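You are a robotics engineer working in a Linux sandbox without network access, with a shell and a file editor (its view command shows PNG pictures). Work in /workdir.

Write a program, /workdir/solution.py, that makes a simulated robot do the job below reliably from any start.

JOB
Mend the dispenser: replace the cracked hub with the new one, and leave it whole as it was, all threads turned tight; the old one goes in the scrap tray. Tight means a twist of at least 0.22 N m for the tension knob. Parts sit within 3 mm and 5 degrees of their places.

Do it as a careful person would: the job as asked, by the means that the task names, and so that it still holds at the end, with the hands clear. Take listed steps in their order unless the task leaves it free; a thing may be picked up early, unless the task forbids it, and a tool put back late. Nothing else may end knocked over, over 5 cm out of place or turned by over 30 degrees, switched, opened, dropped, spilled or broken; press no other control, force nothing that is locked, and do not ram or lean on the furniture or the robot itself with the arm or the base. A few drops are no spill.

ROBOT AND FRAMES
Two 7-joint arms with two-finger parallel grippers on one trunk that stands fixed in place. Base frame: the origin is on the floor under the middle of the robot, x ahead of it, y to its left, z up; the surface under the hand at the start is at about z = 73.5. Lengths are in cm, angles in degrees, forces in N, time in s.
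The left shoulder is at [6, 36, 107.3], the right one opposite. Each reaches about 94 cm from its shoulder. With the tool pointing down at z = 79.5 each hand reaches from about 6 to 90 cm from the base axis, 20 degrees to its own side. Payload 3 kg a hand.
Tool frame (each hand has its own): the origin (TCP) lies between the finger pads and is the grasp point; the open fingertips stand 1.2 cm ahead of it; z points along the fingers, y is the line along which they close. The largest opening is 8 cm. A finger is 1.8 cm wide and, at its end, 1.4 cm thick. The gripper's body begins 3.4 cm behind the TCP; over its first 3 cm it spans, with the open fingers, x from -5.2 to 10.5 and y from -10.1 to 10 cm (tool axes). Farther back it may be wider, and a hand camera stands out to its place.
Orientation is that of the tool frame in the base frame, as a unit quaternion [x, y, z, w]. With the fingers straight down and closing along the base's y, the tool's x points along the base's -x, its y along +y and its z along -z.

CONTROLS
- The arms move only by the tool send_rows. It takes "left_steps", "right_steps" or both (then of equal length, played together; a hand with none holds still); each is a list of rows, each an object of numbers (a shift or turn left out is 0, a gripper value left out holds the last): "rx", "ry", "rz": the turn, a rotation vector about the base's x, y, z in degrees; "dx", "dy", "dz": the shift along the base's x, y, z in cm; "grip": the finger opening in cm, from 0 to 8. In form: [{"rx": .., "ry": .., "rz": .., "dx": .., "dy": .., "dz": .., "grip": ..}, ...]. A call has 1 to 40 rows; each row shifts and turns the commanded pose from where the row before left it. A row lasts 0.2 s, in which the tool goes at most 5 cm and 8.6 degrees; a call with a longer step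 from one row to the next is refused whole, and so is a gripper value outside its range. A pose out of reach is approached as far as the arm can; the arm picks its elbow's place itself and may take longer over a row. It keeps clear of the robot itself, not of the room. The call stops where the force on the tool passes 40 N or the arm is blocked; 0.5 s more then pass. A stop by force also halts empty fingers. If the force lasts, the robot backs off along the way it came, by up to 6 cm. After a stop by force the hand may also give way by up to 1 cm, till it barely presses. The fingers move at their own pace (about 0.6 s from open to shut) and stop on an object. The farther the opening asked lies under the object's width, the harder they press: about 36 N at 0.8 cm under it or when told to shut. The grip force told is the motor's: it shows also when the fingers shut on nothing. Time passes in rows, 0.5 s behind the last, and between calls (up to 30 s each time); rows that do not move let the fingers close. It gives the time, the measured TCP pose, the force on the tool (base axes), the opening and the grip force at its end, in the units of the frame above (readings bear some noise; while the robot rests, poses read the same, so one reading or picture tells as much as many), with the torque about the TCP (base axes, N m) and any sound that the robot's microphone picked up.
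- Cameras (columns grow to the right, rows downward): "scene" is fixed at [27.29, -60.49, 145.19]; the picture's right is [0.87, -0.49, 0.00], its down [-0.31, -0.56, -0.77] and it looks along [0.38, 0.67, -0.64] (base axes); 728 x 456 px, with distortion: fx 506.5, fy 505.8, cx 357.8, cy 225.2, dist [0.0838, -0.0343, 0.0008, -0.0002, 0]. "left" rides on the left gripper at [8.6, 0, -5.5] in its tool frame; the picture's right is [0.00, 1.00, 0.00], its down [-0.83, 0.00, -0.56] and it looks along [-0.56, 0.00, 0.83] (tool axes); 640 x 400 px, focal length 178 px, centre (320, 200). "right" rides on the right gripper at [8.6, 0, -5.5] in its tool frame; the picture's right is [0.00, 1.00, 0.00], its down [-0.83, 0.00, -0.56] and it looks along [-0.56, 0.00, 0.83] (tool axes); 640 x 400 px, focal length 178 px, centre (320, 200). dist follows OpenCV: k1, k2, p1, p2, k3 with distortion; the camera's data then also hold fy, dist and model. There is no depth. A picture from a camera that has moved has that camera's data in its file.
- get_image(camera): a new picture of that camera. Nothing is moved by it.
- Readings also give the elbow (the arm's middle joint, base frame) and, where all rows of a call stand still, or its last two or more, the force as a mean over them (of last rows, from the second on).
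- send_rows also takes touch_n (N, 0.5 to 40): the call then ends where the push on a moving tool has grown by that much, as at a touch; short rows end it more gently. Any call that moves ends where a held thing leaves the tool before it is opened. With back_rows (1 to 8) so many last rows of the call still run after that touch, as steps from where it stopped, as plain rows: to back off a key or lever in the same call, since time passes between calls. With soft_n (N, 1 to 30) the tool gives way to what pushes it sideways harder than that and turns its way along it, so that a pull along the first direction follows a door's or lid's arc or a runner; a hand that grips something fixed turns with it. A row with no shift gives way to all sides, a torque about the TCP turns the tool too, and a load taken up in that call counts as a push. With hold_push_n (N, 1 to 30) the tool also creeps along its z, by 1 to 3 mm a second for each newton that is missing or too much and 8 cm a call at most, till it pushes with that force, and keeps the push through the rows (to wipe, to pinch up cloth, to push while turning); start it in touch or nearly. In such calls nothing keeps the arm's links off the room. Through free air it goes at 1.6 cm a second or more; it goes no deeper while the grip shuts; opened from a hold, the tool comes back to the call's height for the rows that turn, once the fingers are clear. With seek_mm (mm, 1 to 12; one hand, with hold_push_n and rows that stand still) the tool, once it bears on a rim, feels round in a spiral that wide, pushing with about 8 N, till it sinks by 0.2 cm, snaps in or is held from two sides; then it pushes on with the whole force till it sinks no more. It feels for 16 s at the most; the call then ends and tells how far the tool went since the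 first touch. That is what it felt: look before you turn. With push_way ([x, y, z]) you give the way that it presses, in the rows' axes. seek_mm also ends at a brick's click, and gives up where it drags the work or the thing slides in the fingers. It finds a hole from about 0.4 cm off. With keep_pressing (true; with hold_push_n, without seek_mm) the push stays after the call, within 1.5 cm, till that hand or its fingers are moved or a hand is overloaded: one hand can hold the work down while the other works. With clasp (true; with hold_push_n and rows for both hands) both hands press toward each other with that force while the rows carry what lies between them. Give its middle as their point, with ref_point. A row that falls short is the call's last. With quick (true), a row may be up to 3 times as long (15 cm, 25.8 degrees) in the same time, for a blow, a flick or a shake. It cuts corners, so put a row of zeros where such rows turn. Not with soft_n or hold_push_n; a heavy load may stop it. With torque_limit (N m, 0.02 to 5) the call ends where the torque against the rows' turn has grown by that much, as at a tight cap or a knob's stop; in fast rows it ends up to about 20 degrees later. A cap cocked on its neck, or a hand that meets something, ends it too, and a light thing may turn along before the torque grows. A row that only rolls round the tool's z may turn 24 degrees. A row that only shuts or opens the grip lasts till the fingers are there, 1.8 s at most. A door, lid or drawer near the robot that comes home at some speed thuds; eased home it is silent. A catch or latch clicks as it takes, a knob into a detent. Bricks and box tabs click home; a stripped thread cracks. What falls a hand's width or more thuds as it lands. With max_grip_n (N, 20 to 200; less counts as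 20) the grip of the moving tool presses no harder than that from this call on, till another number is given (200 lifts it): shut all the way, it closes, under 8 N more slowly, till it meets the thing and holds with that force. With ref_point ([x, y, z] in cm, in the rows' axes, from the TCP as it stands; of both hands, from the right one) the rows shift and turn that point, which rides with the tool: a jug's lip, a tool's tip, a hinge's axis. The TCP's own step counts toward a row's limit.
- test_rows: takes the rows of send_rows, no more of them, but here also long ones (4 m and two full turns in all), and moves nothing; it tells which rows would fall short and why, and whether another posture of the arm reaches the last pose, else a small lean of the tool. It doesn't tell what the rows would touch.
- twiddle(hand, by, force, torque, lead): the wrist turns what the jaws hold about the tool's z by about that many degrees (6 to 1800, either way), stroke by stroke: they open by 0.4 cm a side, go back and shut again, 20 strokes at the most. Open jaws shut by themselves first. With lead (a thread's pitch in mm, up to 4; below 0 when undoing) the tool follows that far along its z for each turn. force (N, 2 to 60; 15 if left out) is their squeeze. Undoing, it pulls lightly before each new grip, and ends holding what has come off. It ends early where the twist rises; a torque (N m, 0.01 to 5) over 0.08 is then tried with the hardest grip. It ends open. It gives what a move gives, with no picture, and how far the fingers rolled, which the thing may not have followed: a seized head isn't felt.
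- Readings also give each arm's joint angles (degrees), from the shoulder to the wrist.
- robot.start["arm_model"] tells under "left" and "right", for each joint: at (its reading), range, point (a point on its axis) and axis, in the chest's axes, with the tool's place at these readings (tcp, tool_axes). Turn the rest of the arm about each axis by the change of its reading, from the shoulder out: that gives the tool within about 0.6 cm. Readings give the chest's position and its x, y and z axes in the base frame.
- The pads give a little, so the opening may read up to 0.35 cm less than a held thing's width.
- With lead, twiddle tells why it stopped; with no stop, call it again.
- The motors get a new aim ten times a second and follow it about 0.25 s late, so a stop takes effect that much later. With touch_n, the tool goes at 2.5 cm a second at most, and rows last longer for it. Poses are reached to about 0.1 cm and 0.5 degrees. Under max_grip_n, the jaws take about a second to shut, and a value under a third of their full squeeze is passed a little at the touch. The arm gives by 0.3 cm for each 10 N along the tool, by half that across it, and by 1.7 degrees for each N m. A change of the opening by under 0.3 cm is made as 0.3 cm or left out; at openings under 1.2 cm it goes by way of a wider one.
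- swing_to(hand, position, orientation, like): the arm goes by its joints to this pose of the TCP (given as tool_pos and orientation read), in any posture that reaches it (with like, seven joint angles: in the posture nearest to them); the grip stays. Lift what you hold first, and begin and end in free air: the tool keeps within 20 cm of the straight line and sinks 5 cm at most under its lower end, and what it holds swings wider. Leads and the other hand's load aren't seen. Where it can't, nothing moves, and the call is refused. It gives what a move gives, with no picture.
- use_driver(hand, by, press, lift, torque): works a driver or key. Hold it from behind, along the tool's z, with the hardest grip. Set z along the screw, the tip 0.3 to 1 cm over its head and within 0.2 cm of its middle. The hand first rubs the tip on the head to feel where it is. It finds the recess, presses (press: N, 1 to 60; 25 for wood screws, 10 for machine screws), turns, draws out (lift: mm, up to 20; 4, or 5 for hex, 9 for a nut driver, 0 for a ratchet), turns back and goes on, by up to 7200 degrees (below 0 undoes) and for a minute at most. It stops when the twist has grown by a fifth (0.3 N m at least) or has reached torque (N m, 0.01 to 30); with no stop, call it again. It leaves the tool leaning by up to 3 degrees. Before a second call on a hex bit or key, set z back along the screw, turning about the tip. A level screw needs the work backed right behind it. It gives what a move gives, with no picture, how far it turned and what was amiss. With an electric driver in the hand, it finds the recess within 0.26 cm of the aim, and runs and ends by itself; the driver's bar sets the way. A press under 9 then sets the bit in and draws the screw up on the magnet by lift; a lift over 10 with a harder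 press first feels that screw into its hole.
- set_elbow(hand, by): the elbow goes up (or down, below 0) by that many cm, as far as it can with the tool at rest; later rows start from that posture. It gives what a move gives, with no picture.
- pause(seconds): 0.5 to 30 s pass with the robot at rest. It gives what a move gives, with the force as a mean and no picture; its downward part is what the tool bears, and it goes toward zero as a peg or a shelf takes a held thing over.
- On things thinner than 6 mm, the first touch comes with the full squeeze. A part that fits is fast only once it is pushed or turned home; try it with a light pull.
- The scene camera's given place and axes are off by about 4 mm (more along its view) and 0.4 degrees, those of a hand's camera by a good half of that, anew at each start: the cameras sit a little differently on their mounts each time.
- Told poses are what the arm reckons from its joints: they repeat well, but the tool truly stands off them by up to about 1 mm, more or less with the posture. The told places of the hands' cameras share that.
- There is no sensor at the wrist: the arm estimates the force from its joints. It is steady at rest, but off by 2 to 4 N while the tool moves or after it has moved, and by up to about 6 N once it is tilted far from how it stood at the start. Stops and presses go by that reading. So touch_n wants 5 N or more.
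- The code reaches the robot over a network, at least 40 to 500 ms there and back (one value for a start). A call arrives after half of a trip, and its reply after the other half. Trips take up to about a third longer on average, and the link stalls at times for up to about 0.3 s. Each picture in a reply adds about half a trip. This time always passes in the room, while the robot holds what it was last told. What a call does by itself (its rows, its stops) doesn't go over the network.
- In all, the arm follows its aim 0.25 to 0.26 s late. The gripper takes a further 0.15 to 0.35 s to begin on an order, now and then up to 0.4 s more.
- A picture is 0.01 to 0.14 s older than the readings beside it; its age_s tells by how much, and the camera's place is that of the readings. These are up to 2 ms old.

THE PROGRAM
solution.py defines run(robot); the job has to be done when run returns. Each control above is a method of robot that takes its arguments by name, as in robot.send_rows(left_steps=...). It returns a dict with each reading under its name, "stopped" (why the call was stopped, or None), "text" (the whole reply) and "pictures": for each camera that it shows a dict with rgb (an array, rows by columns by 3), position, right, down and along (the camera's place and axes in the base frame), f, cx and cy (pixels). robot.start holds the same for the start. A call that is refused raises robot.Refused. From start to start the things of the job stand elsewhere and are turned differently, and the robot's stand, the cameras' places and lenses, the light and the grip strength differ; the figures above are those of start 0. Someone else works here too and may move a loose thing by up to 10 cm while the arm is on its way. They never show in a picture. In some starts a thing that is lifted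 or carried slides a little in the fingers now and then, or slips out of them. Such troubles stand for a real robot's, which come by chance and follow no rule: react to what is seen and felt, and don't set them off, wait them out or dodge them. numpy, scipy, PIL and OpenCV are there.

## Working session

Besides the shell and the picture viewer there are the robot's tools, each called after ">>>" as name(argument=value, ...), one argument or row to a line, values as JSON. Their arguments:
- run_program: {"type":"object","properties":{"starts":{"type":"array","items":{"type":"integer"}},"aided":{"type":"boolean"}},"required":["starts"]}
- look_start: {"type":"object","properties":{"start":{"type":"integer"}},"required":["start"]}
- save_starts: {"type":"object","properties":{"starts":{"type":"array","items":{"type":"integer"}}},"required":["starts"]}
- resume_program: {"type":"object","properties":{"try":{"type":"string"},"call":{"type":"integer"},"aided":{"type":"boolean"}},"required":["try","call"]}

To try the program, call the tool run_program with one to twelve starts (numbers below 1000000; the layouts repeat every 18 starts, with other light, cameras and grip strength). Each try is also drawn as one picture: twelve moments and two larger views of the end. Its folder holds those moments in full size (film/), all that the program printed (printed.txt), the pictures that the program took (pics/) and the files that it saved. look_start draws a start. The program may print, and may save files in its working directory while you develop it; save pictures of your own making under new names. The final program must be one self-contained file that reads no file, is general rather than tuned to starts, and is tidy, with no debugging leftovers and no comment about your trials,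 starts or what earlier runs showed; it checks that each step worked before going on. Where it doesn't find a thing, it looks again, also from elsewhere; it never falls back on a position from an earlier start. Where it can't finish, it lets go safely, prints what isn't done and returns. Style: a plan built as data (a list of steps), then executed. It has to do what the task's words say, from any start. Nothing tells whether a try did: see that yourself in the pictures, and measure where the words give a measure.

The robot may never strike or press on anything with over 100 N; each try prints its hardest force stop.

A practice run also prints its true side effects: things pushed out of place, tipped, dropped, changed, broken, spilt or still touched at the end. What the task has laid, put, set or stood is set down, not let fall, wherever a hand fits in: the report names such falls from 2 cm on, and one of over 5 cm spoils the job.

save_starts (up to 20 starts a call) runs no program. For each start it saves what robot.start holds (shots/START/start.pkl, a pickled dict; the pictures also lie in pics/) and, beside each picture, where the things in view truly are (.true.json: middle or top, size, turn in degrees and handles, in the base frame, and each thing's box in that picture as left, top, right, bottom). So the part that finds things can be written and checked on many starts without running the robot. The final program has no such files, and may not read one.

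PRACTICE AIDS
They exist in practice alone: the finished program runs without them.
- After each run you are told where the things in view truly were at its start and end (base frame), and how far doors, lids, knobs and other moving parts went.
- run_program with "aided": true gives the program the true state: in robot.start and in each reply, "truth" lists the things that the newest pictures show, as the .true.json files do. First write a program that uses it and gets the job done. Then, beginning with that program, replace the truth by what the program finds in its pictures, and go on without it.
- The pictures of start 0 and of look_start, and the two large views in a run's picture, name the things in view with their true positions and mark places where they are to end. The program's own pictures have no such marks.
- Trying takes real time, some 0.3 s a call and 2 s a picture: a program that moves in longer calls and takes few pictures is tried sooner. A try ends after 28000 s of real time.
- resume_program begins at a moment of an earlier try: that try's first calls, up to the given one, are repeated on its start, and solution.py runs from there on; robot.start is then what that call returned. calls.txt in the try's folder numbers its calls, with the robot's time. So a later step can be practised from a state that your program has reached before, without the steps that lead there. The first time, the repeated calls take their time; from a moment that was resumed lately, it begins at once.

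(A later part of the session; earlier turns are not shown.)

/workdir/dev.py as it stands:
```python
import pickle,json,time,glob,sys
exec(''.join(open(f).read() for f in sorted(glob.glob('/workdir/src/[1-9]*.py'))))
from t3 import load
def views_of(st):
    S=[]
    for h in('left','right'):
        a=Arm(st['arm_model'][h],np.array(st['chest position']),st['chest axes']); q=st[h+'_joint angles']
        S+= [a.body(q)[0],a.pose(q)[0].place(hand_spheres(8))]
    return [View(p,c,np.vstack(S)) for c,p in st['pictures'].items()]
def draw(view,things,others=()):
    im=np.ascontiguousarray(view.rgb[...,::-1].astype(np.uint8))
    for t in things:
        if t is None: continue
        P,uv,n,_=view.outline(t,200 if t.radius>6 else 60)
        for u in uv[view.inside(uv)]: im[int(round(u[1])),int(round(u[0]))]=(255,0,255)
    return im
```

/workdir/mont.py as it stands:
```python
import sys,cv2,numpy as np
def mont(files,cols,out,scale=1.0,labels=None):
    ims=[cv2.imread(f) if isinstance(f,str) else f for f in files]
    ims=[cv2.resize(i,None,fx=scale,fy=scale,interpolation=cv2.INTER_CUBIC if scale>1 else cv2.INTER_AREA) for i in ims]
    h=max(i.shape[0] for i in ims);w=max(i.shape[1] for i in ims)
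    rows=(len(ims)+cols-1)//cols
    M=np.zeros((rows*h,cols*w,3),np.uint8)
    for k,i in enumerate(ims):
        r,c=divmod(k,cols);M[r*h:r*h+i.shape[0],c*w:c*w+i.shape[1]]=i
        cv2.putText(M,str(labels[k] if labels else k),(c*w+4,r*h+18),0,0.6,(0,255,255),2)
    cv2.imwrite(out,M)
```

```bash
cd /workdir; cat src/80_job.py src/90_run.py
```

```text
# ---------------------------------------------------------------- doing the job

class Job:
    """The skills that the steps of the plan call. Each raises Trouble where its check fails."""

    AIMS = [np.zeros(3)] + [heading(a) * r for r in (0.15, 0.3) for a in (0, 180, 90, 270)]
    PITCH, TWIST = 0.15, 0.25

    def __init__(self, robot):
        self.bench = Bench(robot)
        self.first_views = [self.bench.view(*item) for item in robot.start["pictures"].items()]
        self.main, self.helper = self.bench.hands
        self.spots, self.lanes, self.detours = None, {}, Counter()
        self.knob_tight = True
        for hand in self.bench.hands:
            hand.rest = self.resting_place(hand) or hand.rest

    # ---- getting about with an empty hand

    def resting_place(self, hand):
        """A pose at the side, where the arm hides least and its camera looks over the table."""
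        sign = np.sign(hand.arm.shoulder[1])
        eye = next(v.eye for v in self.first_views if v.camera == "scene")
        rays = unit(np.array([[x, y, TABLE] for x in range(45, 90, 8) for y in range(-30, 50, 8)]) - eye)

        def hiding(bodies):
            to = bodies[..., :3] - eye
            return 3 * ((to ** 2).sum(-1)[..., None] - (to @ rays.T) ** 2 < bodies[..., 3:] ** 2).any(1).mean(1)

        poses = [Pose([x, sign * y, HOVER + z], tool_axes(sign * 120, -15)) for x in (38, 48) for y in (56, 62) for z in (0, 10)]
        return Planner(self.bench, hand).best_pose(poses, hiding)

    def withdraw(self, hand):
        if hand.pose.position[2] < HOVER - 1:
            away, hand.clear = hand.aim.backed(0 if hand.clear else BACK), True
            hand.move(away, away.raised_to(HOVER))
        hand.clear = True

    def travel(self, hand, pose, q):
        """Swing to a pose high over the table, arriving in the posture q."""
        self.withdraw(hand)
        planner = Planner(self.bench, hand)
        for level in HOVER + np.array([-1, 8, 16]):
            ends = Pose.stack([hand.pose, pose]).raised_to(level)
            start, end = hand.arm.solve(np.array([hand.q, q]), ends, 8)[0]
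            if planner.can_swing(start, end):
                if level > hand.pose.position[2] + 1:
                    hand.move(hand.aim.raised_to(level))
                hand.swing(ends[1], end)
                if level > pose.position[2] + 1:
                    hand.move(pose)
                return
        hand.fail(pose, "has no free way")

    def park(self, hand):
        if not hand.parked:
            self.travel(hand, *hand.rest)
            hand.parked = True

    def visit(self, hand, poses):
        """Go to the best of some poses; returns whether there was one."""
        self.park(self.bench.partner(hand))
        best = Planner(self.bench, hand).best_pose(poses)
        if best:
            self.travel(hand, best[0].raised_to(HOVER), best[1])
            if best[0].position[2] < HOVER:
                hand.move(best[0])
        return bool(best)

    def recover(self):
        """Open the empty hands and lift them clear."""
        for hand in self.bench.hands:
            if hand.load is None and not hand.parked:
                hand.grip(8)
                self.withdraw(hand)

    # ---- looking

    def glance(self, hand):
        """Views from a hand and from the scene camera; stops the step if something has been moved."""
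        views = [self.bench.view(hand.side), self.bench.view("scene")]
        if self.bench.review(views):
            raise Trouble("things are no longer where the move was planned for")
        return views[0]

    def look_for(self, thing):
        """Find a thing, from more and more points of view."""
        bench = self.bench
        if bench.search(thing, [bench.view(camera) for camera in bench.mounts]):
            return
        points = np.array([(58, 20), (58, -15), (72, 5), (58, 45), (58, -40), (72, 30), (72, -22), (42, 0)], float)
        if thing.position is not None:
            points = points[np.argsort(np.linalg.norm(points - thing.position[:2], axis=1))]
        for x, y in points:
            hand = min(bench.hands, key=lambda h: abs(h.arm.shoulder[1] - y) - 30 * (not h.parked))
            if all(h.load is None for h in bench.hands):
                self.visit(hand, [Pose([x, y, HOVER + 2], tool_axes(a, 20)) for a in range(-180, 180, 30)])
            if bench.search(thing, [bench.view(hand.side), bench.view("scene")]):
                return
        raise Trouble(f"the {thing.name} is nowhere to be seen")

    def survey(self):
        """Find everything, and choose the hand that works at the dispenser."""
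        bench = self.bench
        for thing in (bench.leaflet, bench.foot, bench.tray, bench.things["new hub"]):
            if thing.position is None and not bench.search(thing, self.first_views):
                self.look_for(thing)
        self.main, self.helper = sorted(bench.hands, key=lambda h: np.linalg.norm(h.arm.shoulder - bench.foot.position))
        spots = np.array([[x, y, TABLE] for x in range(44, 84, 3) for y in range(-40, 54, 3)], float)
        rims = spots[:, None] + 6 * np.array([heading(a) for a in (90, 180, 270)])
        wood = np.max([v.sample(v.like("wood"), v.project(rims)) * v.inside(v.project(rims)) for v in self.first_views], 0)
        self.spots = spots[wood.min(1) > 0.5]

    def calibrate(self):
        """Look at the dispenser from several sides, to learn how the cameras sit on their mounts."""
        bench, hand, views = self.bench, self.main, []
        foot, hub, knob = bench.foot, bench.things["new hub"], bench.knob
        out = bearing(foot.position - hand.arm.shoulder)
        for side, tilt, back, height in ((180, 0, 0, 33), (90, 0, 0, 26), (270, 0, 0, 26), (50, 67, 9, 11), (-50, 67, 9, 11)):
            poses = [Pose(foot.position + UP * height - heading(a) * back, tool_axes(a, tilt))
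                     for a in out + side + np.array([-20, -10, 0, 10, 20])]
            if self.visit(hand, poses):
                views.append(bench.view(hand.side))
                if bench.review(views[-1:]):
                    raise Trouble("things were moved while the cameras were being checked")
        knob.axes = settle(knob, views, bench.others(knob), 1.0).axes
        stack = [bench.things[name] for name in ("foot", "plug", "grip", "knob")]
        bench.mounts[hand.side] = fit_mount([stack, [hub]], views, bench.others(), 1.0)
        if not bench.confirm(foot, views, 1.0):
            self.look_for(foot)
            raise Trouble("the views do not agree on where the dispenser stands")
        for thing in (hub, bench.tray):
            bench.confirm(thing, views, 1.0)
        bench.mounts["scene"] = fit_mount([stack, [hub], [bench.tray]], [bench.view("scene")], bench.others(), 0.15)
        for name, part, ignored in (("rod", bench.scrap, bench.stack()[1:]), (hub.name, hub, [])):
            planner = Planner(bench, hand, part, ignored)
            for pick in (planner.picks(True) or planner.picks(False))[:1]:
                self.keep_free(name, pick.pose)

    # ---- choosing a way

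    def keep_free(self, name, pose):
        """Note the room that a hand needs to come to something, so that nothing is put there."""
        self.lanes[name] = np.vstack([pose.backed(by).place(hand_spheres(8)) for by in (0, 7, 14)])

    def spots_for(self, part):
        """Spots on the table from which the part can go on to where it belongs."""
        bench, scrap = self.bench, part is self.bench.scrap
        hand = min(bench.hands, key=lambda h: np.linalg.norm(h.arm.shoulder - bench.tray.position)) if scrap else self.main
        lanes = [lane for name, lane in self.lanes.items() if name != part.name]
        return Planner(bench, hand, part).free_spots(self.spots, lanes, not scrap)

    def plan_put(self, hand, part, place, q, start, held, width, spots=None):
        tray, planner = self.bench.tray, Planner(self.bench, hand, part)
        if place == "rod":
            able = hand is self.main and (part is not self.bench.knob or self.bench.can_twiddle(held))
            return planner.put_on_rod(q, start, held, width) if able else None
        if place == "tray":
            return planner.put_down(q, start, held, width, [(tray.position, 0)], TABLE + Tray.FLOOR, [tray])
        return planner.put_down(q, start, held, width, spots or self.spots_for(part))

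    def choose(self, part, goal):
        """The best pick, if any, and where it leads: straight to the goal, or else to a better spot on the table."""
        best = np.inf, None, None
        for place in dict.fromkeys([goal, "table"]):
            detour = 2.0 * (place != goal) * (1 + self.detours[part.name])
            if place == "rod" and part.tilt > 10 or best[0] < detour + 0.3:
                continue
            fitting = "rod" in (place, part.place)
            spots = self.spots_for(part) if place == "table" else None
            for hand in [self.main] if fitting else [self.main, self.helper]:
                for pick in Planner(self.bench, hand, part).picks(fitting):
                    cost = pick.cost + detour + 0.7 * (hand is self.helper)
                    if cost + 0.5 > best[0]:
                        break
                    held = pick.pose.inner(part.pose)
                    put = self.plan_put(hand, part, place, pick.q_onward, pick.onward, held, pick.grasp.width, spots)
                    if put and cost + put.cost < best[0]:
                        best = cost + put.cost, pick, place
        return best[1:]

    # ---- taking

    def reach(self, part, pick):
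        """Bring the open jaws around a part, aiming by what the hand sees on its way."""
        bench, hand = self.bench, pick.hand
        anchor = bench.foot if part.place == "rod" else part
        planned, lean = anchor.middle, part.axis

        def aim(view):
            if bench.confirm(anchor, [view]) is False:
                anchor.place = "lost"
            if anchor.place == "lost" or np.linalg.norm(anchor.middle - planned) > 2:
                raise Trouble(f"the {anchor.name} is not where it was")
            veer = bearing(part.axis) - bearing(lean) if 10 < part.tilt < 170 else 0
            return grasp_pose(part, pick.grasp, pick.pose.azimuth + veer)

        self.park(bench.partner(hand))
        self.travel(hand, pick.pose.backed(BACK).raised_to(HOVER), pick.q_hover)
        hand.move(aim(self.glance(hand)).backed(BACK), grip=pick.grasp.width + 3.5)
        pose = aim(bench.view(hand.side))
        hand.clear = False
        hand.move(pose.backed(1.5), step=0.5, touch_n=9)
        hand.move(pose, step=0.25, touch_n=7)
        if np.linalg.norm(hand.pose.position - pose.position) > 0.4:
            hand.fail(pose, f"met something on its way to the {part.name}")

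    def take(self, part, pick):
        hand, on_rod = pick.hand, part.place == "rod"
        self.reach(part, pick)
        if on_rod and part.fitting.angle > 30:
            self.bench.rod_azimuth = pick.pose.azimuth
        try:
            hand.hold(part, pick.grasp.width)
        except Trouble:
            part.place = "lost"
            raise
        self.lanes.pop(part.name, None)
        if on_rod and part is self.bench.knob:
            self.unscrew(hand, part)

    def drag_clear(self, part):
        """Draw a part that can't be taken where it lies away from its neighbours."""
        hands = self.bench.hands if part.place == "table" else []
        pick = min((p for hand in hands for p in Planner(self.bench, hand, part).drags()), key=lambda p: p.cost, default=None)
        if pick is None:
            part.place = "lost"
            raise Trouble(f"no way was found to move the {part.name}")
        self.reach(part, pick)
        hand, shift, part.place = pick.hand, pick.onward.position - pick.pose.position, "lost"
        hand.grip(0)
        hand.move(hand.aim.shifted(shift + UP * 0.3), step=0.5, touch_n=12)
        part.position = part.position + shift
        self.recover()

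    def unscrew(self, hand, knob):
        """Take the knob off its thread; the hand ends holding it over the rod.

        While the knob is stiff the hand bears down on it, or the free foot would turn along.
        """
        hand.load, knob.place, self.knob_tight, wrist = None, "rod", False, hand.q[6]
        stiff = True
        for _ in range(6):
            if stiff:
                hand.grip(0)
                hand.press_and_turn(-48, 4)
            text = hand.twiddle(-1000, self.TWIST, -10 * self.PITCH)["text"]
            stiff = "rose to the torque" in text
            if "come off" in text:
                knob.adopt(Pose(hand.pose.position - UP * knob.fitting.height, np.eye(3)))
                hand.hold(knob, knob.fitting.width)
                self.lift(hand)
                return hand.roll_to(wrist)
        knob.place = "lost"
        raise Trouble("the knob does not come off its thread")

    def lift(self, hand):
        """Raise the held part straight up, off the rod or off the table."""
        part, foot = hand.load, self.bench.foot
        if np.linalg.norm((part.position - foot.position)[:2]) < 2:
            rise = TABLE + ROD_TIP + 2 - part.position[2]
            if rise > 0.3 and hand.move(hand.aim.shifted(UP * rise), step=0.5, touch_n=14):
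                raise Trouble(f"the {part.name} sticks on the rod")
        elif part.position[2] < TABLE + 4.5:
            hand.move(hand.aim.shifted(UP * 5), step=1)

    # ---- putting

    def check_load(self, hand, view):
        if self.bench.measure_load(hand, view):
            raise Trouble(f"the {hand.load.name} has slid in the jaws")

    def lower(self, hand, pose, drag=1):
        """Lower the held part towards a pose until it rests on something; returns how far above the pose."""
        for force in (6, 9):
            if hand.pose.position[2] < pose.position[2] + 0.9 or not hand.move(pose.shifted(UP * 0.7), step=0.5, touch_n=force + drag):
                if not hand.move(pose.shifted(-UP * 2.5), step=0.15, touch_n=force):
                    raise Trouble(f"the {hand.load.name} finds nothing to rest on")
            if hand.pose.position[2] < pose.position[2] + 0.3:
                break
        return hand.pose.position[2] - pose.position[2]

    def let_go(self, hand, place):
        hand.release(place)
        hand.move(hand.aim.backed(BACK), step=1.2)
        hand.clear = True

    def set_down(self, hand, put, place):
        """Bring the held part down on the table or in the tray."""
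        bench, part = self.bench, hand.load
        hand.move(*put.route[:-1], step=2)
        self.check_load(hand, self.glance(hand))
        pose = holding_pose(hand.grasp, put.spot, put.route[-1].azimuth)
        if self.lower(hand, pose) > 1.3:
            hand.fail(pose, f"found something in the way of the {part.name}")
        self.let_go(hand, place)
        part.adopt(part.resting(part.middle, part.nearest_rest(put.spot.tilt), bearing(part.axis), bench.tray.floor(part.middle)))
        if bench.confirm(part, [bench.view(hand.side)]) is False or (place == "tray") != bench.tray.holds(part.middle):
            part.place = "lost"
            raise Trouble(f"the {part.name} did not stay where it was put")
        if place == "table":
            self.keep_free(part.name, pose)

    def over_tip(self, hand, put):
        """Carry the held part past a look at the foot to just over the rod."""
        bench, foot = self.bench, self.bench.foot
        planned = foot.position
        hand.move(*put.route[:-3], step=2)
        view = self.glance(hand)
        if bench.confirm(foot, [view], 1.0) is False:
            foot.place = "lost"
        if foot.place == "lost" or np.linalg.norm(foot.position - planned) > 2:
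            raise Trouble("the foot of the dispenser is not where it was")
        if hand.load.fitting.angle > 30 and np.linalg.norm(foot.position - planned) < 0.25:
            foot.position = planned
        self.check_load(hand, view)
        hand.move(put.route[-3], self.pose_on_rod(hand, put, ROD_TIP + 2), step=2)
        self.check_load(hand, self.glance(hand))

    def pose_on_rod(self, hand, put, level, aim=np.zeros(3)):
        """The tool's pose that has the held part around the rod at that level, or off it by an aim."""
        azimuth = put.route[-1].azimuth
        target = hand.load.at(self.bench.foot.point(level) + turn(UP * np.radians(azimuth)) @ aim, np.eye(3))
        return holding_pose(hand.grasp, target, azimuth)

    def plug_rides_up(self, hand):
        """Whether the rod has missed the bore of the loose plug and is lifting it out of the roll."""
        view, plug = self.bench.view(hand.side), self.bench.plug
        fitted, share = fit_held(plug, view, hand.pose)
        return share < 0.4 or fitted.position[2] > plug.position[2] + 0.6

    def thread(self, hand, put):
        """Bring the held part over the tip of the rod and down to its seat."""
        bench, part = self.bench, hand.load
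        plugged = bench.face(part) is not part
        mouth = ROD_TIP - Plug.IN_ROLL * plugged
        self.over_tip(hand, put)
        for aim in self.AIMS:
            if hand.move(self.pose_on_rod(hand, put, mouth + 0.8, aim), step=0.4, touch_n=7):
                raise Trouble(f"the {part.name} met the rod too soon")
            self.check_load(hand, bench.view(hand.side))
            hand.move(self.pose_on_rod(hand, put, mouth + 0.5, aim), step=0.3)
            if part is bench.knob:
                self.lower(hand, self.pose_on_rod(hand, put, mouth, aim))
                return self.screw_on(hand, part)
            caught = hand.move(self.pose_on_rod(hand, put, mouth - 1.3, aim), step=0.15, touch_n=6)
            if not caught and not (plugged and self.plug_rides_up(hand)):
                break
            hand.move(hand.aim.shifted(UP * (TABLE + mouth + 0.8 - part.position[2])), step=0.5)
        else:
            raise Trouble(f"the {part.name} does not go over the tip of the rod")
        above = self.lower(hand, self.pose_on_rod(hand, put, part.seat), 7)
        if above > 0.45:
            raise Trouble(f"the {part.name} stops {above:.1f} cm above its seat")
        self.let_go(hand, "rod")
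        part.axes = np.eye(3)
        if part.fitting.angle > 30:
            bench.rod_azimuth = put.route[-1].azimuth
        view = bench.view(hand.side)
        bench.confirm(bench.foot, [view], 0.5)
        if bench.shows(bench.face(part), [view]) is False:
            part.place = "lost"
            raise Trouble(f"the {part.name} is not to be seen on its seat")

    def screw_on(self, hand, knob):
        """Twiddle the knob, which rests on the tip, until the twist has risen; then bear down and turn it home."""
        hand.load, knob.place, knob.axes = None, "lost", np.eye(3)
        turned, home = 0.0, False
        while not home and turned < 5000:
            reply = hand.twiddle(900, self.TWIST, 10 * self.PITCH)
            turned += max(reply["fingers rolled"], 400)
            if "rose to the torque" in reply["text"]:
                hand.grip(0)
                home = hand.press_and_turn(18, 1.5, torque_limit=2 * self.TWIST) or reply["fingers rolled"] < 10
        hand.grip(7)
        hand.move(hand.aim.backed(BACK), step=1.2)
        hand.clear = True
        if not home:
            raise Trouble("the knob does not come tight")
        knob.place = "rod"
        if abs(self.knob_level(hand) - knob.seat) > 0.4:
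            raise Trouble("the knob is fast, but not down on the grip")
        self.knob_tight = True

    def knob_level(self, hand):
        """The height of the knob over the table, as seen from the side."""
        bench = self.bench
        self.visit(hand, [Pose(bench.foot.point(19) - heading(a) * 13, tool_axes(a, 67)) for a in range(-180, 180, 20)])
        view = bench.view(hand.side)
        fitted, share = fit(bench.knob, [view], bench.others(bench.knob), (0.03, 0.03, 1, 0, 0, 0), 1.2)
        return fitted.position[2] - TABLE if share > 0.3 else np.inf

    def move_on(self, name, goal):
        """Take a part one move nearer to its goal; returns whether it is there."""
        bench = self.bench
        part = bench.things[name]
        for thing in (bench.foot, part):
            if thing.place == "lost":
                self.look_for(thing)
        if bench.bearer(part).place == goal and (part is not bench.knob or goal == "table" or self.knob_tight):
            return True
        hand, place = next((h for h in bench.hands if h.load is part), None), goal
        if hand is None:
            pick, place = self.choose(part, goal)
            if pick is None:
                self.drag_clear(part)
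                return False
            hand = pick.hand
            self.take(part, pick)
        self.lift(hand)
        bench.measure_load(hand, bench.view(hand.side))
        for place in dict.fromkeys([place, "table"]):
            put = self.plan_put(hand, part, place, hand.q, hand.aim, hand.grasp, hand.width)
            if put:
                self.thread(hand, put) if place == "rod" else self.set_down(hand, put, place)
                self.detours[name] += place != goal
                return place == goal
        raise Trouble(f"no way was found to put the {part.name} down")

    def empty_hands(self):
        return all(self.move_on(hand.load.name, "table") for hand in self.bench.hands if hand.load is not None)

    def stand_back(self):
        for hand in sorted(self.bench.hands, key=lambda h: h.pose.position[2]):
            if hand.load is None:
                self.park(hand)


# ---------------------------------------------------------------- the plan

Step = namedtuple("Step", "text skill arguments", defaults=[()])

PLAN = [
    Step("find the things on the table", Job.survey),
    Step("check the cameras", Job.calibrate),
    Step("undo the knob and put it aside", Job.move_on, ("knob", "table")),
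    Step("lift off the grip", Job.move_on, ("grip", "table")),
    Step("lift off the roll with its plug", Job.move_on, ("roll", "table")),
    Step("put the cracked hub in the scrap tray", Job.move_on, ("cracked hub", "tray")),
    Step("fit the new hub", Job.move_on, ("new hub", "rod")),
    Step("fit the roll", Job.move_on, ("roll", "rod")),
    Step("fit the plug", Job.move_on, ("plug", "rod")),
    Step("fit the grip", Job.move_on, ("grip", "rod")),
    Step("screw the knob on tight", Job.move_on, ("knob", "rod")),
]
ENDING = [
    Step("lift the empty hands clear", Job.recover),
    Step("put down what is still held", Job.empty_hands),
    Step("take the hands away", Job.stand_back),
]
TRIES = 12


def carry_out(job, step):
    """Try a step until it is done; a skill returns False where it needs another go."""
    troubled = False
    for _ in range(TRIES):
        try:
            if troubled:
                job.recover()
            troubled = False
            if step.skill(job, *step.arguments) is not False:
                print(f"Done: {step.text}.")
                return True
        except (Trouble, ValueError, ArithmeticError, LookupError) as trouble:
            print(f"While trying to {step.text}: {trouble}.")
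            troubled = True
    return False


def run(robot):
    job = Job(robot)
    left = list(PLAN)
    while left and carry_out(job, left[0]):
        left.pop(0)
    left += [step for step in ENDING if not carry_out(job, step)]
    if left:
        print("Not done: " + "; ".join(step.text for step in left) + ".")
```

```bash
cd /workdir; cat src/30_things.py src/50_hand.py src/60_bench.py
```

```text
# ---------------------------------------------------------------- the things

def lathe(*profile):
    """Points on a convex turned piece, from (radius, height) pairs."""
    a = np.linspace(0, 2 * np.pi, 56, endpoint=False)
    return np.vstack([np.column_stack([r * np.cos(a), r * np.sin(a), np.full(a.size, z)]) for r, z in profile])


def six_lobes(*profile):
    """Points on a piece with six rounded corners, from (radius, height) pairs."""
    a = np.radians(np.add.outer(np.arange(0, 360, 60), [-6.7, 0, 6.7]).ravel())
    return np.vstack([np.column_stack([r * np.cos(a), r * np.sin(a), np.full(a.size, z)]) for r, z in profile])


def rounded_box(length, width, height, radius):
    points = lathe((radius, 0), (radius, height))
    points[:, :2] += np.sign(points[:, :2]) * (np.array([length, width]) / 2 - radius)
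    return points


class Thing:
    """A thing of known shape. Its origin is the middle of its underside, its z its axis as assembled.

    pieces: convex point sets that make up what is seen of it; solids: cylinders (radius, bottom, top)
    that contain it; bore: radius of its hole; rests: the tilts at which it can lie on the table;
    spins: for a thing that is not round, the turns about its axis from which to start fitting it.
    place says what bears it: "table", "tray", "rod", "roll" or "hand"; or it is "lost".
    """

    def __init__(self, name, colour, pieces, solids=(), bore=0.0, rests=(0,), spins=()):
        self.name, self.colour, self.pieces, self.solids = name, colour, pieces, solids
        self.bore, self.rests, self.spins = bore, rests, spins
        self.height = max(p[:, 2].max() for p in pieces)
        self.radius = max(np.hypot(p[:, 0], p[:, 1]).max() for p in pieces)
        self.position, self.axes = None, np.eye(3)
        self.place = "table"

    @property
    def pose(self):
        return Pose(self.position, self.axes)

    @property
    def axis(self):
        return self.axes[:, 2]

    @property
    def middle(self):
        return self.point(self.height / 2)

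    @property
    def tilt(self):
        return angle_between(self.axis, UP)

    def point(self, height):
        return self.position + self.axis * height

    def at(self, position, axes=None):
        """A copy at another pose."""
        other = copy.copy(self)
        other.position, other.axes = np.array(position, float), self.axes if axes is None else axes
        return other

    def on(self, place):
        """A copy that something else bears."""
        other = copy.copy(self)
        other.place = place
        return other

    def reversed(self):
        """A copy turned end for end."""
        return self.at(self.point(self.height), self.axes * [1, -1, -1])

    def resting(self, middle, tilt=0.0, azimuth=0.0, floor=TABLE):
        """A copy that lies on the floor under middle, its axis leaning by tilt towards azimuth."""
        axes = turn(UP * np.radians(azimuth)) @ turn([0, np.radians(tilt), 0])
        lowest = min((p @ axes[2]).min() for p in self.pieces)
        return self.at(at_height(middle - axes[:, 2] * self.height / 2, floor - lowest), axes)

    def adopt(self, other):
        self.position, self.axes = other.position, other.axes

    def surfaces(self):
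        return [p @ self.axes.T + self.position for p in self.pieces]

    def blockers(self):
        return self.surfaces()

    def floor(self, point):
        """The height at which something rests that comes down on it at that point."""
        return TABLE

    def distance(self, points):
        """Signed distance of points from it."""
        local = (points - self.position) @ self.axes
        across, along = np.hypot(local[..., 0], local[..., 1]), local[..., 2]
        return np.min([outside(across - r, np.abs(along - (a + b) / 2) - (b - a) / 2) for r, a, b in self.solids], 0)


def outside(*gaps):
    """Signed distance from a solid, from the signed distances to its sides."""
    gaps = np.array(gaps)
    return np.linalg.norm(np.maximum(gaps, 0), axis=0) + np.minimum(gaps.max(0), 0)


# How the jaws take a part: the angle between the fingers and its axis, the height on its axis,
# how far ahead of the TCP that point lies, and the part's width there.
Grasp = namedtuple("Grasp", "angle height ahead width")


class Part(Thing):
    """A part that goes on the rod.

    seat: height of its underside over the table when fitted; fitting: the grasp that passes along the rod;
    waists: heights and widths at which it is taken when not upright; leans: tilts, besides its rests,
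    at which it may be let go, as it then tips to the nearest rest.
    """

    def __init__(self, *shape, seat, fitting, waists, leans=()):
        super().__init__(*shape)
        self.seat, self.fitting, self.waists, self.leans = seat, fitting, waists, self.rests + leans
        self.place = "rod"

    def nearest_rest(self, tilt):
        return min(self.rests, key=lambda rest: abs(rest - tilt))

    def spheres(self):
        """Spheres in its own frame that cover it."""
        centres = np.vstack([lathe(*[(radius - 0.4, z) for z in np.linspace(low + 0.4, top - 0.4, int((top - low) / 1.5) + 2)])[::7]
                             for radius, low, top in self.solids])
        return np.column_stack([centres, np.full(len(centres), 0.5)])


class Plug(Part):
    """The plug, whose cone can't be seen while it sits in the roll."""
    IN_ROLL = 5.6

    def surfaces(self):
        return super().surfaces()[self.place in ("roll", "rod"):]


class Foot(Thing):
    ROD = lathe(*[(0.5, z) for z in np.linspace(1.2, ROD_TIP, 12)])[::4]

    def blockers(self):
        return self.surfaces() + [self.ROD @ self.axes.T + self.position]

    def floor(self, point):
        return TABLE + self.height * (np.linalg.norm((point - self.position)[:2]) < self.radius)


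class Tray(Thing):
    HALF, FLOOR = np.array([7.0, 6.0]), 0.4

    def distance(self, points):
        """Signed distance of points from its thin walls, less a margin."""
        local = (points - self.position) @ self.axes
        gaps = np.abs(local[..., :2]) - self.HALF
        wall = np.abs(outside(gaps[..., 0], gaps[..., 1]) + 0.2) - 0.2
        return outside(wall, local[..., 2] - self.height) - 0.4

    def holds(self, point):
        return bool(np.all(np.abs((point - self.position) @ self.axes) < [*self.HALF, self.height + 1]))

    def floor(self, point):
        return TABLE + self.FLOOR * self.holds(point)


class Leaflet(Thing):
    """The leaning board. Its origin is the middle of its lower edge and its x points behind it."""
    HALF, LEAN, TOP, DEPTH = 21.0, 14.0, 26.3, 19.3

    def __init__(self):
        board = np.array([[k * self.LEAN, y, k * self.TOP] for k in np.linspace(0, 1, 8)
                          for y in np.linspace(-self.HALF, self.HALF, 10)])
        super().__init__("leaflet", "paper", [board])

    def distance(self, points):
        x, y, z = np.moveaxis((points - self.position) @ self.axes, -1, 0)
        front = (z * self.LEAN - x * self.TOP) / np.hypot(self.LEAN, self.TOP)
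        return outside(np.maximum(np.maximum(front, z - self.TOP), x - self.DEPTH), np.abs(y) - self.HALF)

    def screens(self, eye, points):
        """Whether the board stands between the eye and each of the points."""
        e, p = (eye - self.position) @ self.axes, (points - self.position) @ self.axes
        normal = np.array([-self.TOP, 0, self.LEAN])
        share = (e @ normal) / ((e - p) @ normal + 1e-9)
        hit = e + (p - e) * share[:, None]
        return (share > 0) & (share < 1) & (np.abs(hit[:, 1]) < self.HALF + 1) & (hit[:, 2] > -1) & (hit[:, 2] < self.TOP + 1)


def make_things():
    hub = [lathe((3, 0), (3, 1)), lathe((1.8, 1), (1.8, 2.2), (1.53, 3))], [(3, 0, 1), (1.8, 1, 3)], 0.58, (0, 121, 180)
    hub_handling = dict(seat=1.7, fitting=Grasp(67, 2.55, 0.45, 3.55), waists=[(0.5, 5.95), (1.9, 3.55)], leans=(9, 26, 45, 105))
    knob_head = np.vstack([six_lobes((1.95, 1.1), (2.19, 1.33), (2.19, 2.44)), lathe((1.81, 2.72))])
    things = [
        Leaflet(),
        Foot("foot", "blue", [lathe((6.5, 0), (6.5, 1.0), (6.35, 1.2))], [(6.5, 0, 1.2), (0.5, 0, ROD_TIP)]),
        Tray("tray", "black", [rounded_box(14, 12, 3.5, 1.2)], spins=(0,)),
        Part("new hub", "orange", *hub, **hub_handling),
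        Part("cracked hub", "grey", *hub, **hub_handling),
        Part("roll", "film", [lathe((2.7, 0), (2.7, 7.6))], [(2.7, 0, 7.6)], 0.0, (0, 90),
             seat=2.7, fitting=Grasp(78, 6.4, 0.3, 5.3), waists=[(height, 5.3) for height in (1.3, 4.8, 6.3)]),
        Plug("plug", "black", [lathe((1.53, 0), (1.8, 0.8), (1.8, 2)), lathe((2.8, 2), (2.8, 3))],
             [(1.8, 0, 2), (2.8, 2, 3)], 0.58, (0, 58, 180),
             seat=8.3, fitting=Grasp(67, 2.7, 0.45, 5.55), waists=[(1.2, 3.55), (2.5, 5.55)], leans=(10, 22, 76, 95)),
        Part("grip", "yellow", [lathe((1.7, 0), (1.7, 7.5))], [(1.7, 0, 7.5)], 0.68, (0, 90),
             seat=11.3, fitting=Grasp(0, 6.2, 0, 3.35), waists=[(height, 3.35) for height in (1.1, 4.8, 6.4)]),
        Part("knob", "red", [lathe((1.17, 0), (1.17, 1.1)), knob_head],
             [(1.2, 0, 1.1), (2.2, 1.1, 2.7)], 0.0, (0, 54, 90, 180), (0, 20, 40),
             seat=18.8, fitting=Grasp(0, 2.3, 0, 4.1), waists=[(1.75, 4.1)], leans=(8, 18, 102)),
    ]
    things = {t.name: t for t in things}
    things["new hub"].place, things["plug"].place = "table", "roll"
    return things


# ---------------------------------------------------------------- driving a hand

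class Trouble(Exception):
    """Something went otherwise than it should have."""


class Hand:
    """One arm with its gripper, and the part that it holds.

    rest: the pose and posture in which it waits; shunned: poses that it has failed to reach;
    clear: whether its fingers are away from any part, so that it may rise straight up.
    """

    CAMERA = Pose([8.56, 0, -5.47], np.column_stack([[0, 1, 0], unit([-0.8268, 0, -0.5625]), unit([-0.5625, 0, 0.8268])]))

    def __init__(self, robot, side):
        start = robot.start
        self.robot, self.side = robot, side
        self.arm = Arm(start["arm_model"][side], np.array(start["chest position"]), start["chest axes"])
        self._read(start)
        self.home, self.aim = self.q, self.pose
        self.rest, self.shunned = (self.pose, self.q), []
        self.load, self.grasp, self.held_width = None, None, 0.0
        self.parked, self.clear = False, True

    def _read(self, reply):
        self.q = np.array(reply[f"{self.side}_joint angles"])
        self.pose = Pose(reply[f"{self.side}_tool_pos"], Rotation.from_quat(reply[f"{self.side}_orientation"]).as_matrix())
        self.width = reply[f"{self.side}_gripper_width"]

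    def _call(self, control, **arguments):
        try:
            reply = getattr(self.robot, control)(**arguments)
        except self.robot.Refused as refusal:
            self.aim = self.pose
            raise Trouble(f"{control} was refused: {refusal}") from None
        self._read(reply)
        self.parked = False
        shift, degrees = self.aim.distance_to(self.pose)
        self.aim = self.pose if reply["stopped"] or shift > 0.2 or degrees > 1.2 else self.aim.towards(self.pose, 0.4)
        return reply

    def fail(self, pose, what):
        self.shunned.append(pose)
        raise Trouble(f"the {self.side} arm {what}")

    def spheres(self):
        return np.vstack([self.arm.body(self.q)[0], self.pose.place(hand_spheres(self.width))])

    def take_pose_from(self, picture):
        """The camera's told pose is steadier than the tool's reading."""
        self.pose = camera_pose(picture).outer(self.CAMERA.inner(Pose(np.zeros(3), np.eye(3))))
        self.aim = self.aim.towards(self.pose, 0.6)

    def move(self, *poses, step=2.5, degrees=6.0, grip=None, **limits):
        """Go in straight lines through the poses; returns whether one of the limits ended the move."""
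        path, last = [], self.aim
        for pose in poses:
            path += [last] * (2 * bool(path)) + last.steps_to(pose, step, degrees)
            last = pose
        for first in range(0, len(path), 40):
            rows = []
            for pose in path[first:first + 40]:
                shift, spin = self.aim.way_to(pose)
                rows.append(dict(zip(("dx", "dy", "dz", "rx", "ry", "rz"), np.r_[shift, np.degrees(spin)].tolist())))
                self.aim = pose
            if grip is not None:
                rows[0]["grip"] = float(min(grip, 8))
            stopped = self._call("send_rows", **{f"{self.side}_steps": rows}, **limits)["stopped"]
            if stopped and "left the tool" in stopped:
                self._call("pause", seconds=1)
                self.check_hold()
                raise Trouble(f"the load of the {self.side} hand has shifted")
            self.check_hold()
            if stopped:
                return True if limits else self.fail(self.pose, f"was {stopped}")
            shift, angle = self.pose.distance_to(pose)
            if shift > 1 or angle > 4:
                self.fail(pose, "fell short of its aim")
        return False

    def roll_to(self, wrist):
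        """Roll the tool about its own axis until the last joint reads that angle."""
        by = np.radians(wrist - self.q[6]) * np.sign(self.arm.axes[6] @ self.arm.tool[:, 2])
        self.move(*[Pose(self.aim.position, self.aim.axes @ turn(UP * by * share)) for share in (0.5, 1)], degrees=8)

    def swing(self, pose, q):
        self.shunned.append(pose)
        stopped = self._call("swing_to", hand=self.side, position=pose.position.tolist(),
                             orientation=Rotation.from_matrix(pose.axes).as_quat().tolist(), like=q.tolist())["stopped"]
        if stopped:
            raise Trouble(f"the {self.side} arm was {stopped}")
        self.shunned.pop()

    def press_and_turn(self, by, step, **limits):
        """Roll the tool about its own axis while it bears down; returns whether a limit ended that."""
        roll = dict(zip(("rx", "ry", "rz"), (self.aim.axes[:, 2] * np.copysign(step, by)).tolist()))
        rows = [{}] * 5 + [roll] * round(abs(by) / step)
        stopped = self._call("send_rows", **{f"{self.side}_steps": rows}, hold_push_n=20, **limits)["stopped"]
        self.aim = self.pose
        return bool(stopped)

    def twiddle(self, by, torque, lead):
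        return self._call("twiddle", hand=self.side, by=by, force=30, torque=torque, lead=lead)

    def grip(self, width):
        self._call("send_rows", **{f"{self.side}_steps": [{"grip": float(min(width, 8))}]})

    def hold(self, part, width):
        """Shut the jaws on a part that should be that wide."""
        self.grip(0)
        if abs(self.width - width) > 0.55:
            raise Trouble(f"the jaws shut to {self.width:.1f} cm instead of {width:.1f} cm on the {part.name}")
        self.load, self.grasp, self.held_width = part, self.pose.inner(part.pose), self.width
        part.place = "hand"

    def check_hold(self):
        if self.load is None:
            return
        part = self.load
        part.adopt(self.pose.outer(self.grasp))
        if self.width < self.held_width - 1.2:
            self.load, part.place = None, "lost"
            raise Trouble(f"the {part.name} has slipped out of the jaws")

    def release(self, place):
        self.load.place, self.load = place, None
        self.grip(self.held_width + 2)


# ---------------------------------------------------------------- what is known of the table

class Bench:
    """The hands and the things, kept up to date from pictures."""

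    def __init__(self, robot):
        self.robot = robot
        self.hands = [Hand(robot, side) for side in ("left", "right")]
        self.things = make_things()
        self.mounts = {camera: np.zeros(6) for camera in ("scene", "left", "right")}
        self.rod_azimuth = None
        self.leaflet, self.foot, self.tray, self.scrap, self.roll, self.plug, self.knob = (
            self.things[name] for name in ("leaflet", "foot", "tray", "cracked hub", "roll", "plug", "knob"))

    def partner(self, hand):
        return next(other for other in self.hands if other is not hand)

    def view(self, camera, picture=None):
        picture = picture or self.robot.get_image(camera=camera)["pictures"][camera]
        spheres, fingers = [], np.zeros((0, 4))
        for hand in self.hands:
            if hand.side == camera:
                hand.take_pose_from(picture)
                hand.check_hold()
                fingers = hand.pose.place(finger_spheres(hand.width))
            else:
                spheres.append(hand.spheres())
        self.restack()
        return View(picture, camera, np.vstack(spheres), self.mounts[camera], fingers)

    def seated(self, part):
        """A copy of a part at its place on the rod."""
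        return part.at(self.foot.point(part.seat), np.eye(3)).on("rod")

    def restack(self):
        """Let the parts follow what bears them."""
        for part in self.things.values():
            if part.place == "rod" and self.foot.position is not None:
                part.position = self.foot.point(part.seat)
        if self.plug.place == "roll" and self.roll.position is not None:
            self.plug.adopt(Pose(self.roll.point(Plug.IN_ROLL), self.roll.axes))

    def bearer(self, thing):
        """The roll for the plug that sits in it, else the thing itself."""
        return self.roll if thing.place == "roll" else thing

    def face(self, thing):
        """What shows the pose of a thing best: for the roll, the plug that covers it."""
        return self.plug if thing is self.roll and self.plug.place == "roll" else thing

    def others(self, *things):
        """Every thing of known pose but these."""
        names = [t.name for t in things] + [self.face(t).name for t in things]
        return [t for t in self.things.values()
                if t.position is not None and self.bearer(t).place != "lost" and t.name not in names]

    def stack(self):
        return [self.foot] + [t for t in self.things.values() if self.bearer(t).place == "rod"]

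    def follow(self, thing, fitted):
        """Move a thing as its face has to move to come to the fitted pose."""
        thing.adopt(fitted.pose.outer(self.face(thing).pose.inner(thing.pose)))
        self.restack()

    def shows(self, thing, views):
        """Whether the views show a thing right at its pose; None if they can't tell."""
        score, weight = match(thing, views, self.others(thing))
        return score > 0.35 if weight > 0.15 else None

    def confirm(self, thing, views, play=2.0):
        """Whether the views show a resting thing about where it is believed to be; None if they can't tell.

        If they do, its pose is refined.
        """
        face, others = self.face(thing), self.others(thing)
        if match(face, views, others)[1] < 0.15:
            return None
        fitted = settle(face, views, others, play)
        if match(fitted, views, others)[0] < 0.4:
            return False
        self.follow(thing, fitted)
        return True

    def locate(self, thing, views):
        """A copy of a thing where the views show it, be that on the rod, in the tray or on the table, or None."""
        if thing is self.leaflet:
            return find_leaflet(thing, views)
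        others = self.others(thing, *(self.stack() if thing is self.foot else []))
        if not isinstance(thing, Part):
            return find(thing.on("table"), views, others)
        if self.foot.position is not None and self.shows(self.seated(self.face(thing)), views):
            return self.seated(thing)
        if thing is self.scrap:
            found = find(thing.on("tray"), views, others)
            if found is not None and self.tray.holds(found.middle):
                return found
        return find(thing.on("table"), views, others)

    def search(self, thing, views, reach=np.inf):
        """Look for a thing within reach of where it was; returns whether it was found."""
        found = self.locate(thing, views)
        if found is None or thing.position is not None and np.linalg.norm(found.middle - thing.middle) > reach:
            return False
        if found.tilt == 90 and thing.position is not None and found.axis @ (found.middle - thing.middle) < 0:
            found = found.reversed()
        thing.adopt(found)
        thing.place = found.place
        self.restack()
        if thing is self.roll and thing.place == "table":
            self.check_plug(views)
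        return True

    def check_plug(self, views):
        """See at which end of the roll the plug is, if it is still in it."""
        roll, plug = self.roll, self.plug
        if plug.place != "roll":
            return
        ends = [roll.at(roll.position)] + [roll.reversed()] * (roll.tilt > 10)
        plugs = [settle(plug.at(end.point(Plug.IN_ROLL), end.axes), views, self.others(roll), 1.0) for end in ends]
        scores, weights = np.array([match(p, views, self.others(roll)) for p in plugs]).T
        best = np.argmax(scores)
        roll.adopt(ends[best])
        if scores[best] < 0.4 and weights.min() > 0.15:
            plug.place = "lost"
        self.restack()

    def review(self, views):
        """Follow up the things on the table that are no longer where they were; returns those that moved."""
        moved = []
        for thing in self.others(self.leaflet):
            if thing.place != "table":
                continue
            score, weight = match(self.face(thing), views, self.others(thing))
            before = thing.middle
            if weight > 0.3 and score < 0.45 and not self.confirm(thing, views):
                self.search(thing, views, 14)
            if np.linalg.norm(thing.middle - before) > 1.5:
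                print(f"The {thing.name} has been moved.")
                moved.append(thing)
        return moved

    def measure_load(self, hand, view):
        """Find how the part sits in the jaws now; returns whether that has changed much.

        The cracked hub needs no exact aim and shows too poorly in the hand's shadow.
        """
        part, face, before = hand.load, self.face(hand.load), hand.grasp
        if part is self.scrap:
            return False
        fitted, share = fit_held(face, view, hand.pose)
        if share > 0.4:
            self.follow(part, fitted)
            hand.grasp = hand.pose.inner(part.pose)
        elif face is not part and self.shows(face, [view]) is False:
            face.place = "lost"
            return True
        shift = np.linalg.norm(hand.grasp.position - before.position)
        return shift > 0.5 or angle_between(hand.grasp.axes[:, 2], before.axes[:, 2]) > 3

    def can_twiddle(self, held):
        """Whether the knob, held at that pose in the tool frame, would turn true with the wrist."""
        off = held.position + held.axes[:, 2] * self.knob.fitting.height
        return angle_between(held.axes[:, 2], -UP) < 4 and np.hypot(off[0], off[1]) < 0.22 and abs(off[2]) < 0.6
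```

```bash
cd /workdir; cat devtail.py rl.py mm.py; ls runs/017_start22; grep -n "" runs/017_start22/dev.txt | wc -l
```

```text
# ======== DEV ONLY
import pickle, sys, time, traceback
class Rec:
    def __init__(s, robot):
        s._r = robot; s.start = robot.start; s.Refused = robot.Refused; s.log = [('start', {}, robot.start)]; s.truth = {}; s.n = 0; s.spent = {}
    def __getattr__(s, name):
        def f(**kw):
            t0 = time.time(); r = getattr(s._r, name)(**kw); s.n += 1; s.spent[name] = s.spent.get(name, 0) + time.time() - t0
            keep = dict(r)
            if name == 'get_image':
                p = dict(r['pictures'][kw['camera']]); p['rgb'] = cv2.imencode('.png', p['rgb'])[1]; keep['pictures'] = {kw['camera']: p}
                s.truth = {t['name']: t for t in r.get('truth', [])}
            s.log.append((name, kw, keep))
            if name != 'get_image':
                h = s.h = kw.get('hand') or ('left' if 'left_steps' in kw else 'right' if 'right_steps' in kw else s.h)
                ex = ' / '.join(l for l in r['text'].split('\n') if not l.startswith(('left_', 'right_', 'chest', 'time_s', 'left j', 'right j')))
                o = {k: v for k, v in kw.items() if not k.endswith('steps') and k not in ('hand', 'position', 'orientation', 'like', 'force')}
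                ex = ex.replace('the force on the tool changed by as much as was asked; the commanded pose now lies on', 'TOUCH')
                dlog(f"#{s.n} t{r['time_s']:.0f} {name} {h[0]} {len(kw.get(h + '_steps', []))} {o} -> {r[h + '_tool_pos']} F{r[h + '_wrist_force']} Mz{r[h+'_moment'][2]} w{r[h + '_gripper_width']} {ex[:260]}")
            return r
        return f
DLOG = []
def dlog(*a): DLOG.append(' '.join(str(x) for x in a))
_print = print
def print(*a):
    if not str(a[0]).startswith('Done'): _print(*a)
    dlog('>>>', *a)
    if sys.exc_info()[0] not in (None, Trouble): dlog(traceback.format_exc())
TN = {'foot': 'dispenser foot', 'new hub': 'hub', 'roll': 'green film roll', 'plug': 'black roll plug', 'grip': 'dispenser grip', 'knob': 'tension knob', 'cracked hub': 'cracked hub', 'tray': 'scrap tray'}
def versus(rec, t):
    x = rec.truth.get(TN.get(t.name))
    m = t.point(9.8) if t.name == 'foot' else t.middle
    return f"{t.name} {m.round(2)} tilt {t.tilt:.1f}" + (f" err {(m - x['centre']).round(2)} ttilt {x.get('tilt')}" if x and 'centre' in x else '')
def wrap(cls, name, note):
    f = getattr(cls, name)
    def g(self, *a, **k):
        t = time.process_time(); r = f(self, *a, **k); n = note(self, r, *a, **k)
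        if n: dlog(f'   {name} [{time.process_time() - t:.1f}s]', n)
        return r
    setattr(cls, name, g)
wrap(Bench, 'confirm', lambda b, r, t, v, *a: f'#{b.robot.n} {r} m{np.round(match(b.face(t), v, b.others(t)), 2)} ' + versus(b.robot, b.face(t)))
wrap(Bench, 'search', lambda b, r, t, v, *a: f'#{b.robot.n} {r} {t.place} plug:{b.plug.place} ' + (versus(b.robot, t) if r else t.name))
wrap(Bench, 'shows', lambda b, r, t, v: f'#{b.robot.n} {t.name} {r} m{np.round(match(t, v, b.others(t)), 2)}')
wrap(Job, 'knob_level', lambda j, r, h: f'{r:.2f}')
wrap(Job, 'plug_rides_up', lambda j, r, h: f'{r}')
wrap(Bench, 'measure_load', lambda b, r, h, v: f'#{b.robot.n} {r} in hand {h.grasp.position.round(2)} axis {np.degrees([np.arctan2(h.grasp.axes[0,2],-h.grasp.axes[2,2]),h.grasp.axes[1,2]]).round(1)} ' + versus(b.robot, b.face(h.load)))
wrap(Job, 'choose', lambda j, r, p, g: 'NONE' if r[0] is None else f'{p.name}->{r[1]} {r[0].hand.side} cost {r[0].cost:.2f} az {r[0].pose.azimuth:.0f} angle {r[0].grasp.angle:.0f}')
wrap(Job, 'plan_put', lambda j, r, h, p, g, *a: h.load is not None and f'{p.name}->{g} ' + (f'cost {r.cost:.2f} az {r.route[-1].azimuth:.0f} spot {r.spot.middle.round(1)} tilt {r.spot.tilt:.0f}' if r else 'none'))
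wrap(Job, 'lower', lambda j, r, *a: f'{r:.2f}')
_fm = fit_mount
def fit_mount(g, v, *a):
    m = _fm(g, v, *a); dlog('MOUNT', v[0].camera, np.r_[m[:3], np.degrees(m[3:])].round(3).tolist()); return m
_run = run
def run(robot):
    rec = Rec(robot); t = time.time()
    try: _run(rec)
    except Exception: print(traceback.format_exc())
    finally:
        dlog({k: round(v) for k, v in rec.spent.items()}, 'real', round(time.time() - t), 'cpu', round(time.process_time()))
        open('dev.txt', 'w').write('\n'.join(DLOG)); pickle.dump(rec.log, open('log.pkl', 'wb'))
# load a run's log: views with hand state
from dev import *
def load_log(run):
    L=pickle.load(open(f'runs/{run}/log.pkl','rb')); st=L[0][2]
    arms={h:Arm(st['arm_model'][h],np.array(st['chest position']),st['chest axes']) for h in('left','right')}
    out={};last=st
    for n,(name,kw,r) in enumerate(L):
        if name=='get_image':
            c=kw['camera']; out[n]=(c,r,last)
        else: last=r
    def view(n,mount=np.zeros(6)):
        c,r,last=out[n]; p=dict(r['pictures'][c]); p['rgb']=cv2.imdecode(p['rgb'],1)
        S=[];F=np.zeros((0,4)); tool=None
        for h in arms:
            P=Pose(last[h+'_tool_pos'],Rotation.from_quat(last[h+'_orientation']).as_matrix()); w=last[h+'_gripper_width']
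            if h==c:
                tool=camera_pose(p).outer(Hand.CAMERA.inner(Pose(np.zeros(3),np.eye(3)))); F=tool.place(finger_spheres(w))
            else: S+=[arms[h].body(last[h+'_joint angles'])[0],P.place(hand_spheres(w))]
        v=View(p,c,np.vstack(S),mount,F); v.tool=tool; v.truth={t['name']:t for t in r.get('truth',[])}; v.n=n; v.q=last.get(c+'_joint angles'); v.w=last.get(c+'_gripper_width')
        return v
    return out,view
TN = {'foot': 'dispenser foot', 'new hub': 'hub', 'roll': 'green film roll', 'plug': 'black roll plug', 'grip': 'dispenser grip', 'knob': 'tension knob', 'cracked hub': 'cracked hub', 'tray': 'scrap tray'}
def true_things(v):
    X=make_things(); out={}
    for n,k in TN.items():
        t=v.truth.get(k)
        if t and 'centre' in t:
            x=X[n]; x.axes=turn(UP*np.radians(t['yaw'])) if n=='tray' else np.eye(3); x.position=np.array(t['centre'])-UP*(9.8 if n=='foot' else x.height/2)
            if n in('foot','tray'): x.position[2]=TABLE
            out[n]=x
    return out
if __name__=='__main__':
    from mont import mont
    out,view=load_log(sys.argv[1]); ns=eval(sys.argv[2])
    mont([np.ascontiguousarray(view(n).rgb[...,::-1].astype(np.uint8)) for n in ns],int(sys.argv[3]) if len(sys.argv)>3 else 3,'v/z.png',float(sys.argv[4]) if len(sys.argv)>4 else 0.7,ns)
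# montage over several runs: mm.py "[(run,n),...]" cols scale
from rl import *
from mont import mont
items=eval(sys.argv[1]); cache={}
ims=[]
for r,n in items:
    if r not in cache: cache[r]=load_log(r)[1]
    im=np.ascontiguousarray(cache[r](n).rgb[...,::-1].astype(np.uint8)); ims.append(cv2.resize(im,(640,345)) if im.shape[1]!=640 else im)
mont(ims,int(sys.argv[2]),'v/z.png',float(sys.argv[3]),[f'{r[-2:]}#{n}' for r,n in items])
calls.txt
dev.txt
film
film.png
log.pkl
pics
printed.txt
solution.py
567
```

```bash
cd /workdir; grep -n "roll->rod\|plug_rides\|>>>" runs/017_start22/dev.txt | cut -c1-160 | head -30
```

```text
6:>>> Done: find the things on the table.
25:>>> Done: check the cameras.
53:>>> Done: undo the knob and put it aside.
74:>>> Done: lift off the grip.
95:>>> Done: lift off the roll with its plug.
116:>>> Done: put the cracked hub in the scrap tray.
155:>>> Done: fit the new hub.
156:   choose [0.5s] roll->rod left cost 0.11 az -165 angle 78
168:   plan_put [0.5s] roll->rod cost 0.15 az -135 spot [55.8 16.9 80. ] tilt 0
178:   plug_rides_up [0.1s] False
186:>>> While trying to fit the roll: the roll is not to be seen on its seat.
198:>>> While trying to fit the roll: no way was found to move the roll.
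202:>>> Done: fit the roll.
230:>>> While trying to fit the plug: the plug is nowhere to be seen.
260:>>> While trying to fit the plug: the plug is nowhere to be seen.
290:>>> While trying to fit the plug: the plug is nowhere to be seen.
320:>>> While trying to fit the plug: the plug is nowhere to be seen.
350:>>> While trying to fit the plug: the plug is nowhere to be seen.
380:>>> While trying to fit the plug: the plug is nowhere to be seen.
410:>>> While trying to fit the plug: the plug is nowhere to be seen.
440:>>> While trying to fit the plug: the plug is nowhere to be seen.
470:>>> While trying to fit the plug: the plug is nowhere to be seen.
500:>>> While trying to fit the plug: the plug is nowhere to be seen.
530:>>> While trying to fit the plug: the plug is nowhere to be seen.
560:>>> While trying to fit the plug: the plug is nowhere to be seen.
562:>>> Done: lift the empty hands clear.
563:>>> Done: put down what is still held.
565:>>> Done: take the hands away.
566:>>> Not done: fit the plug; fit the grip; screw the knob on tight.
```

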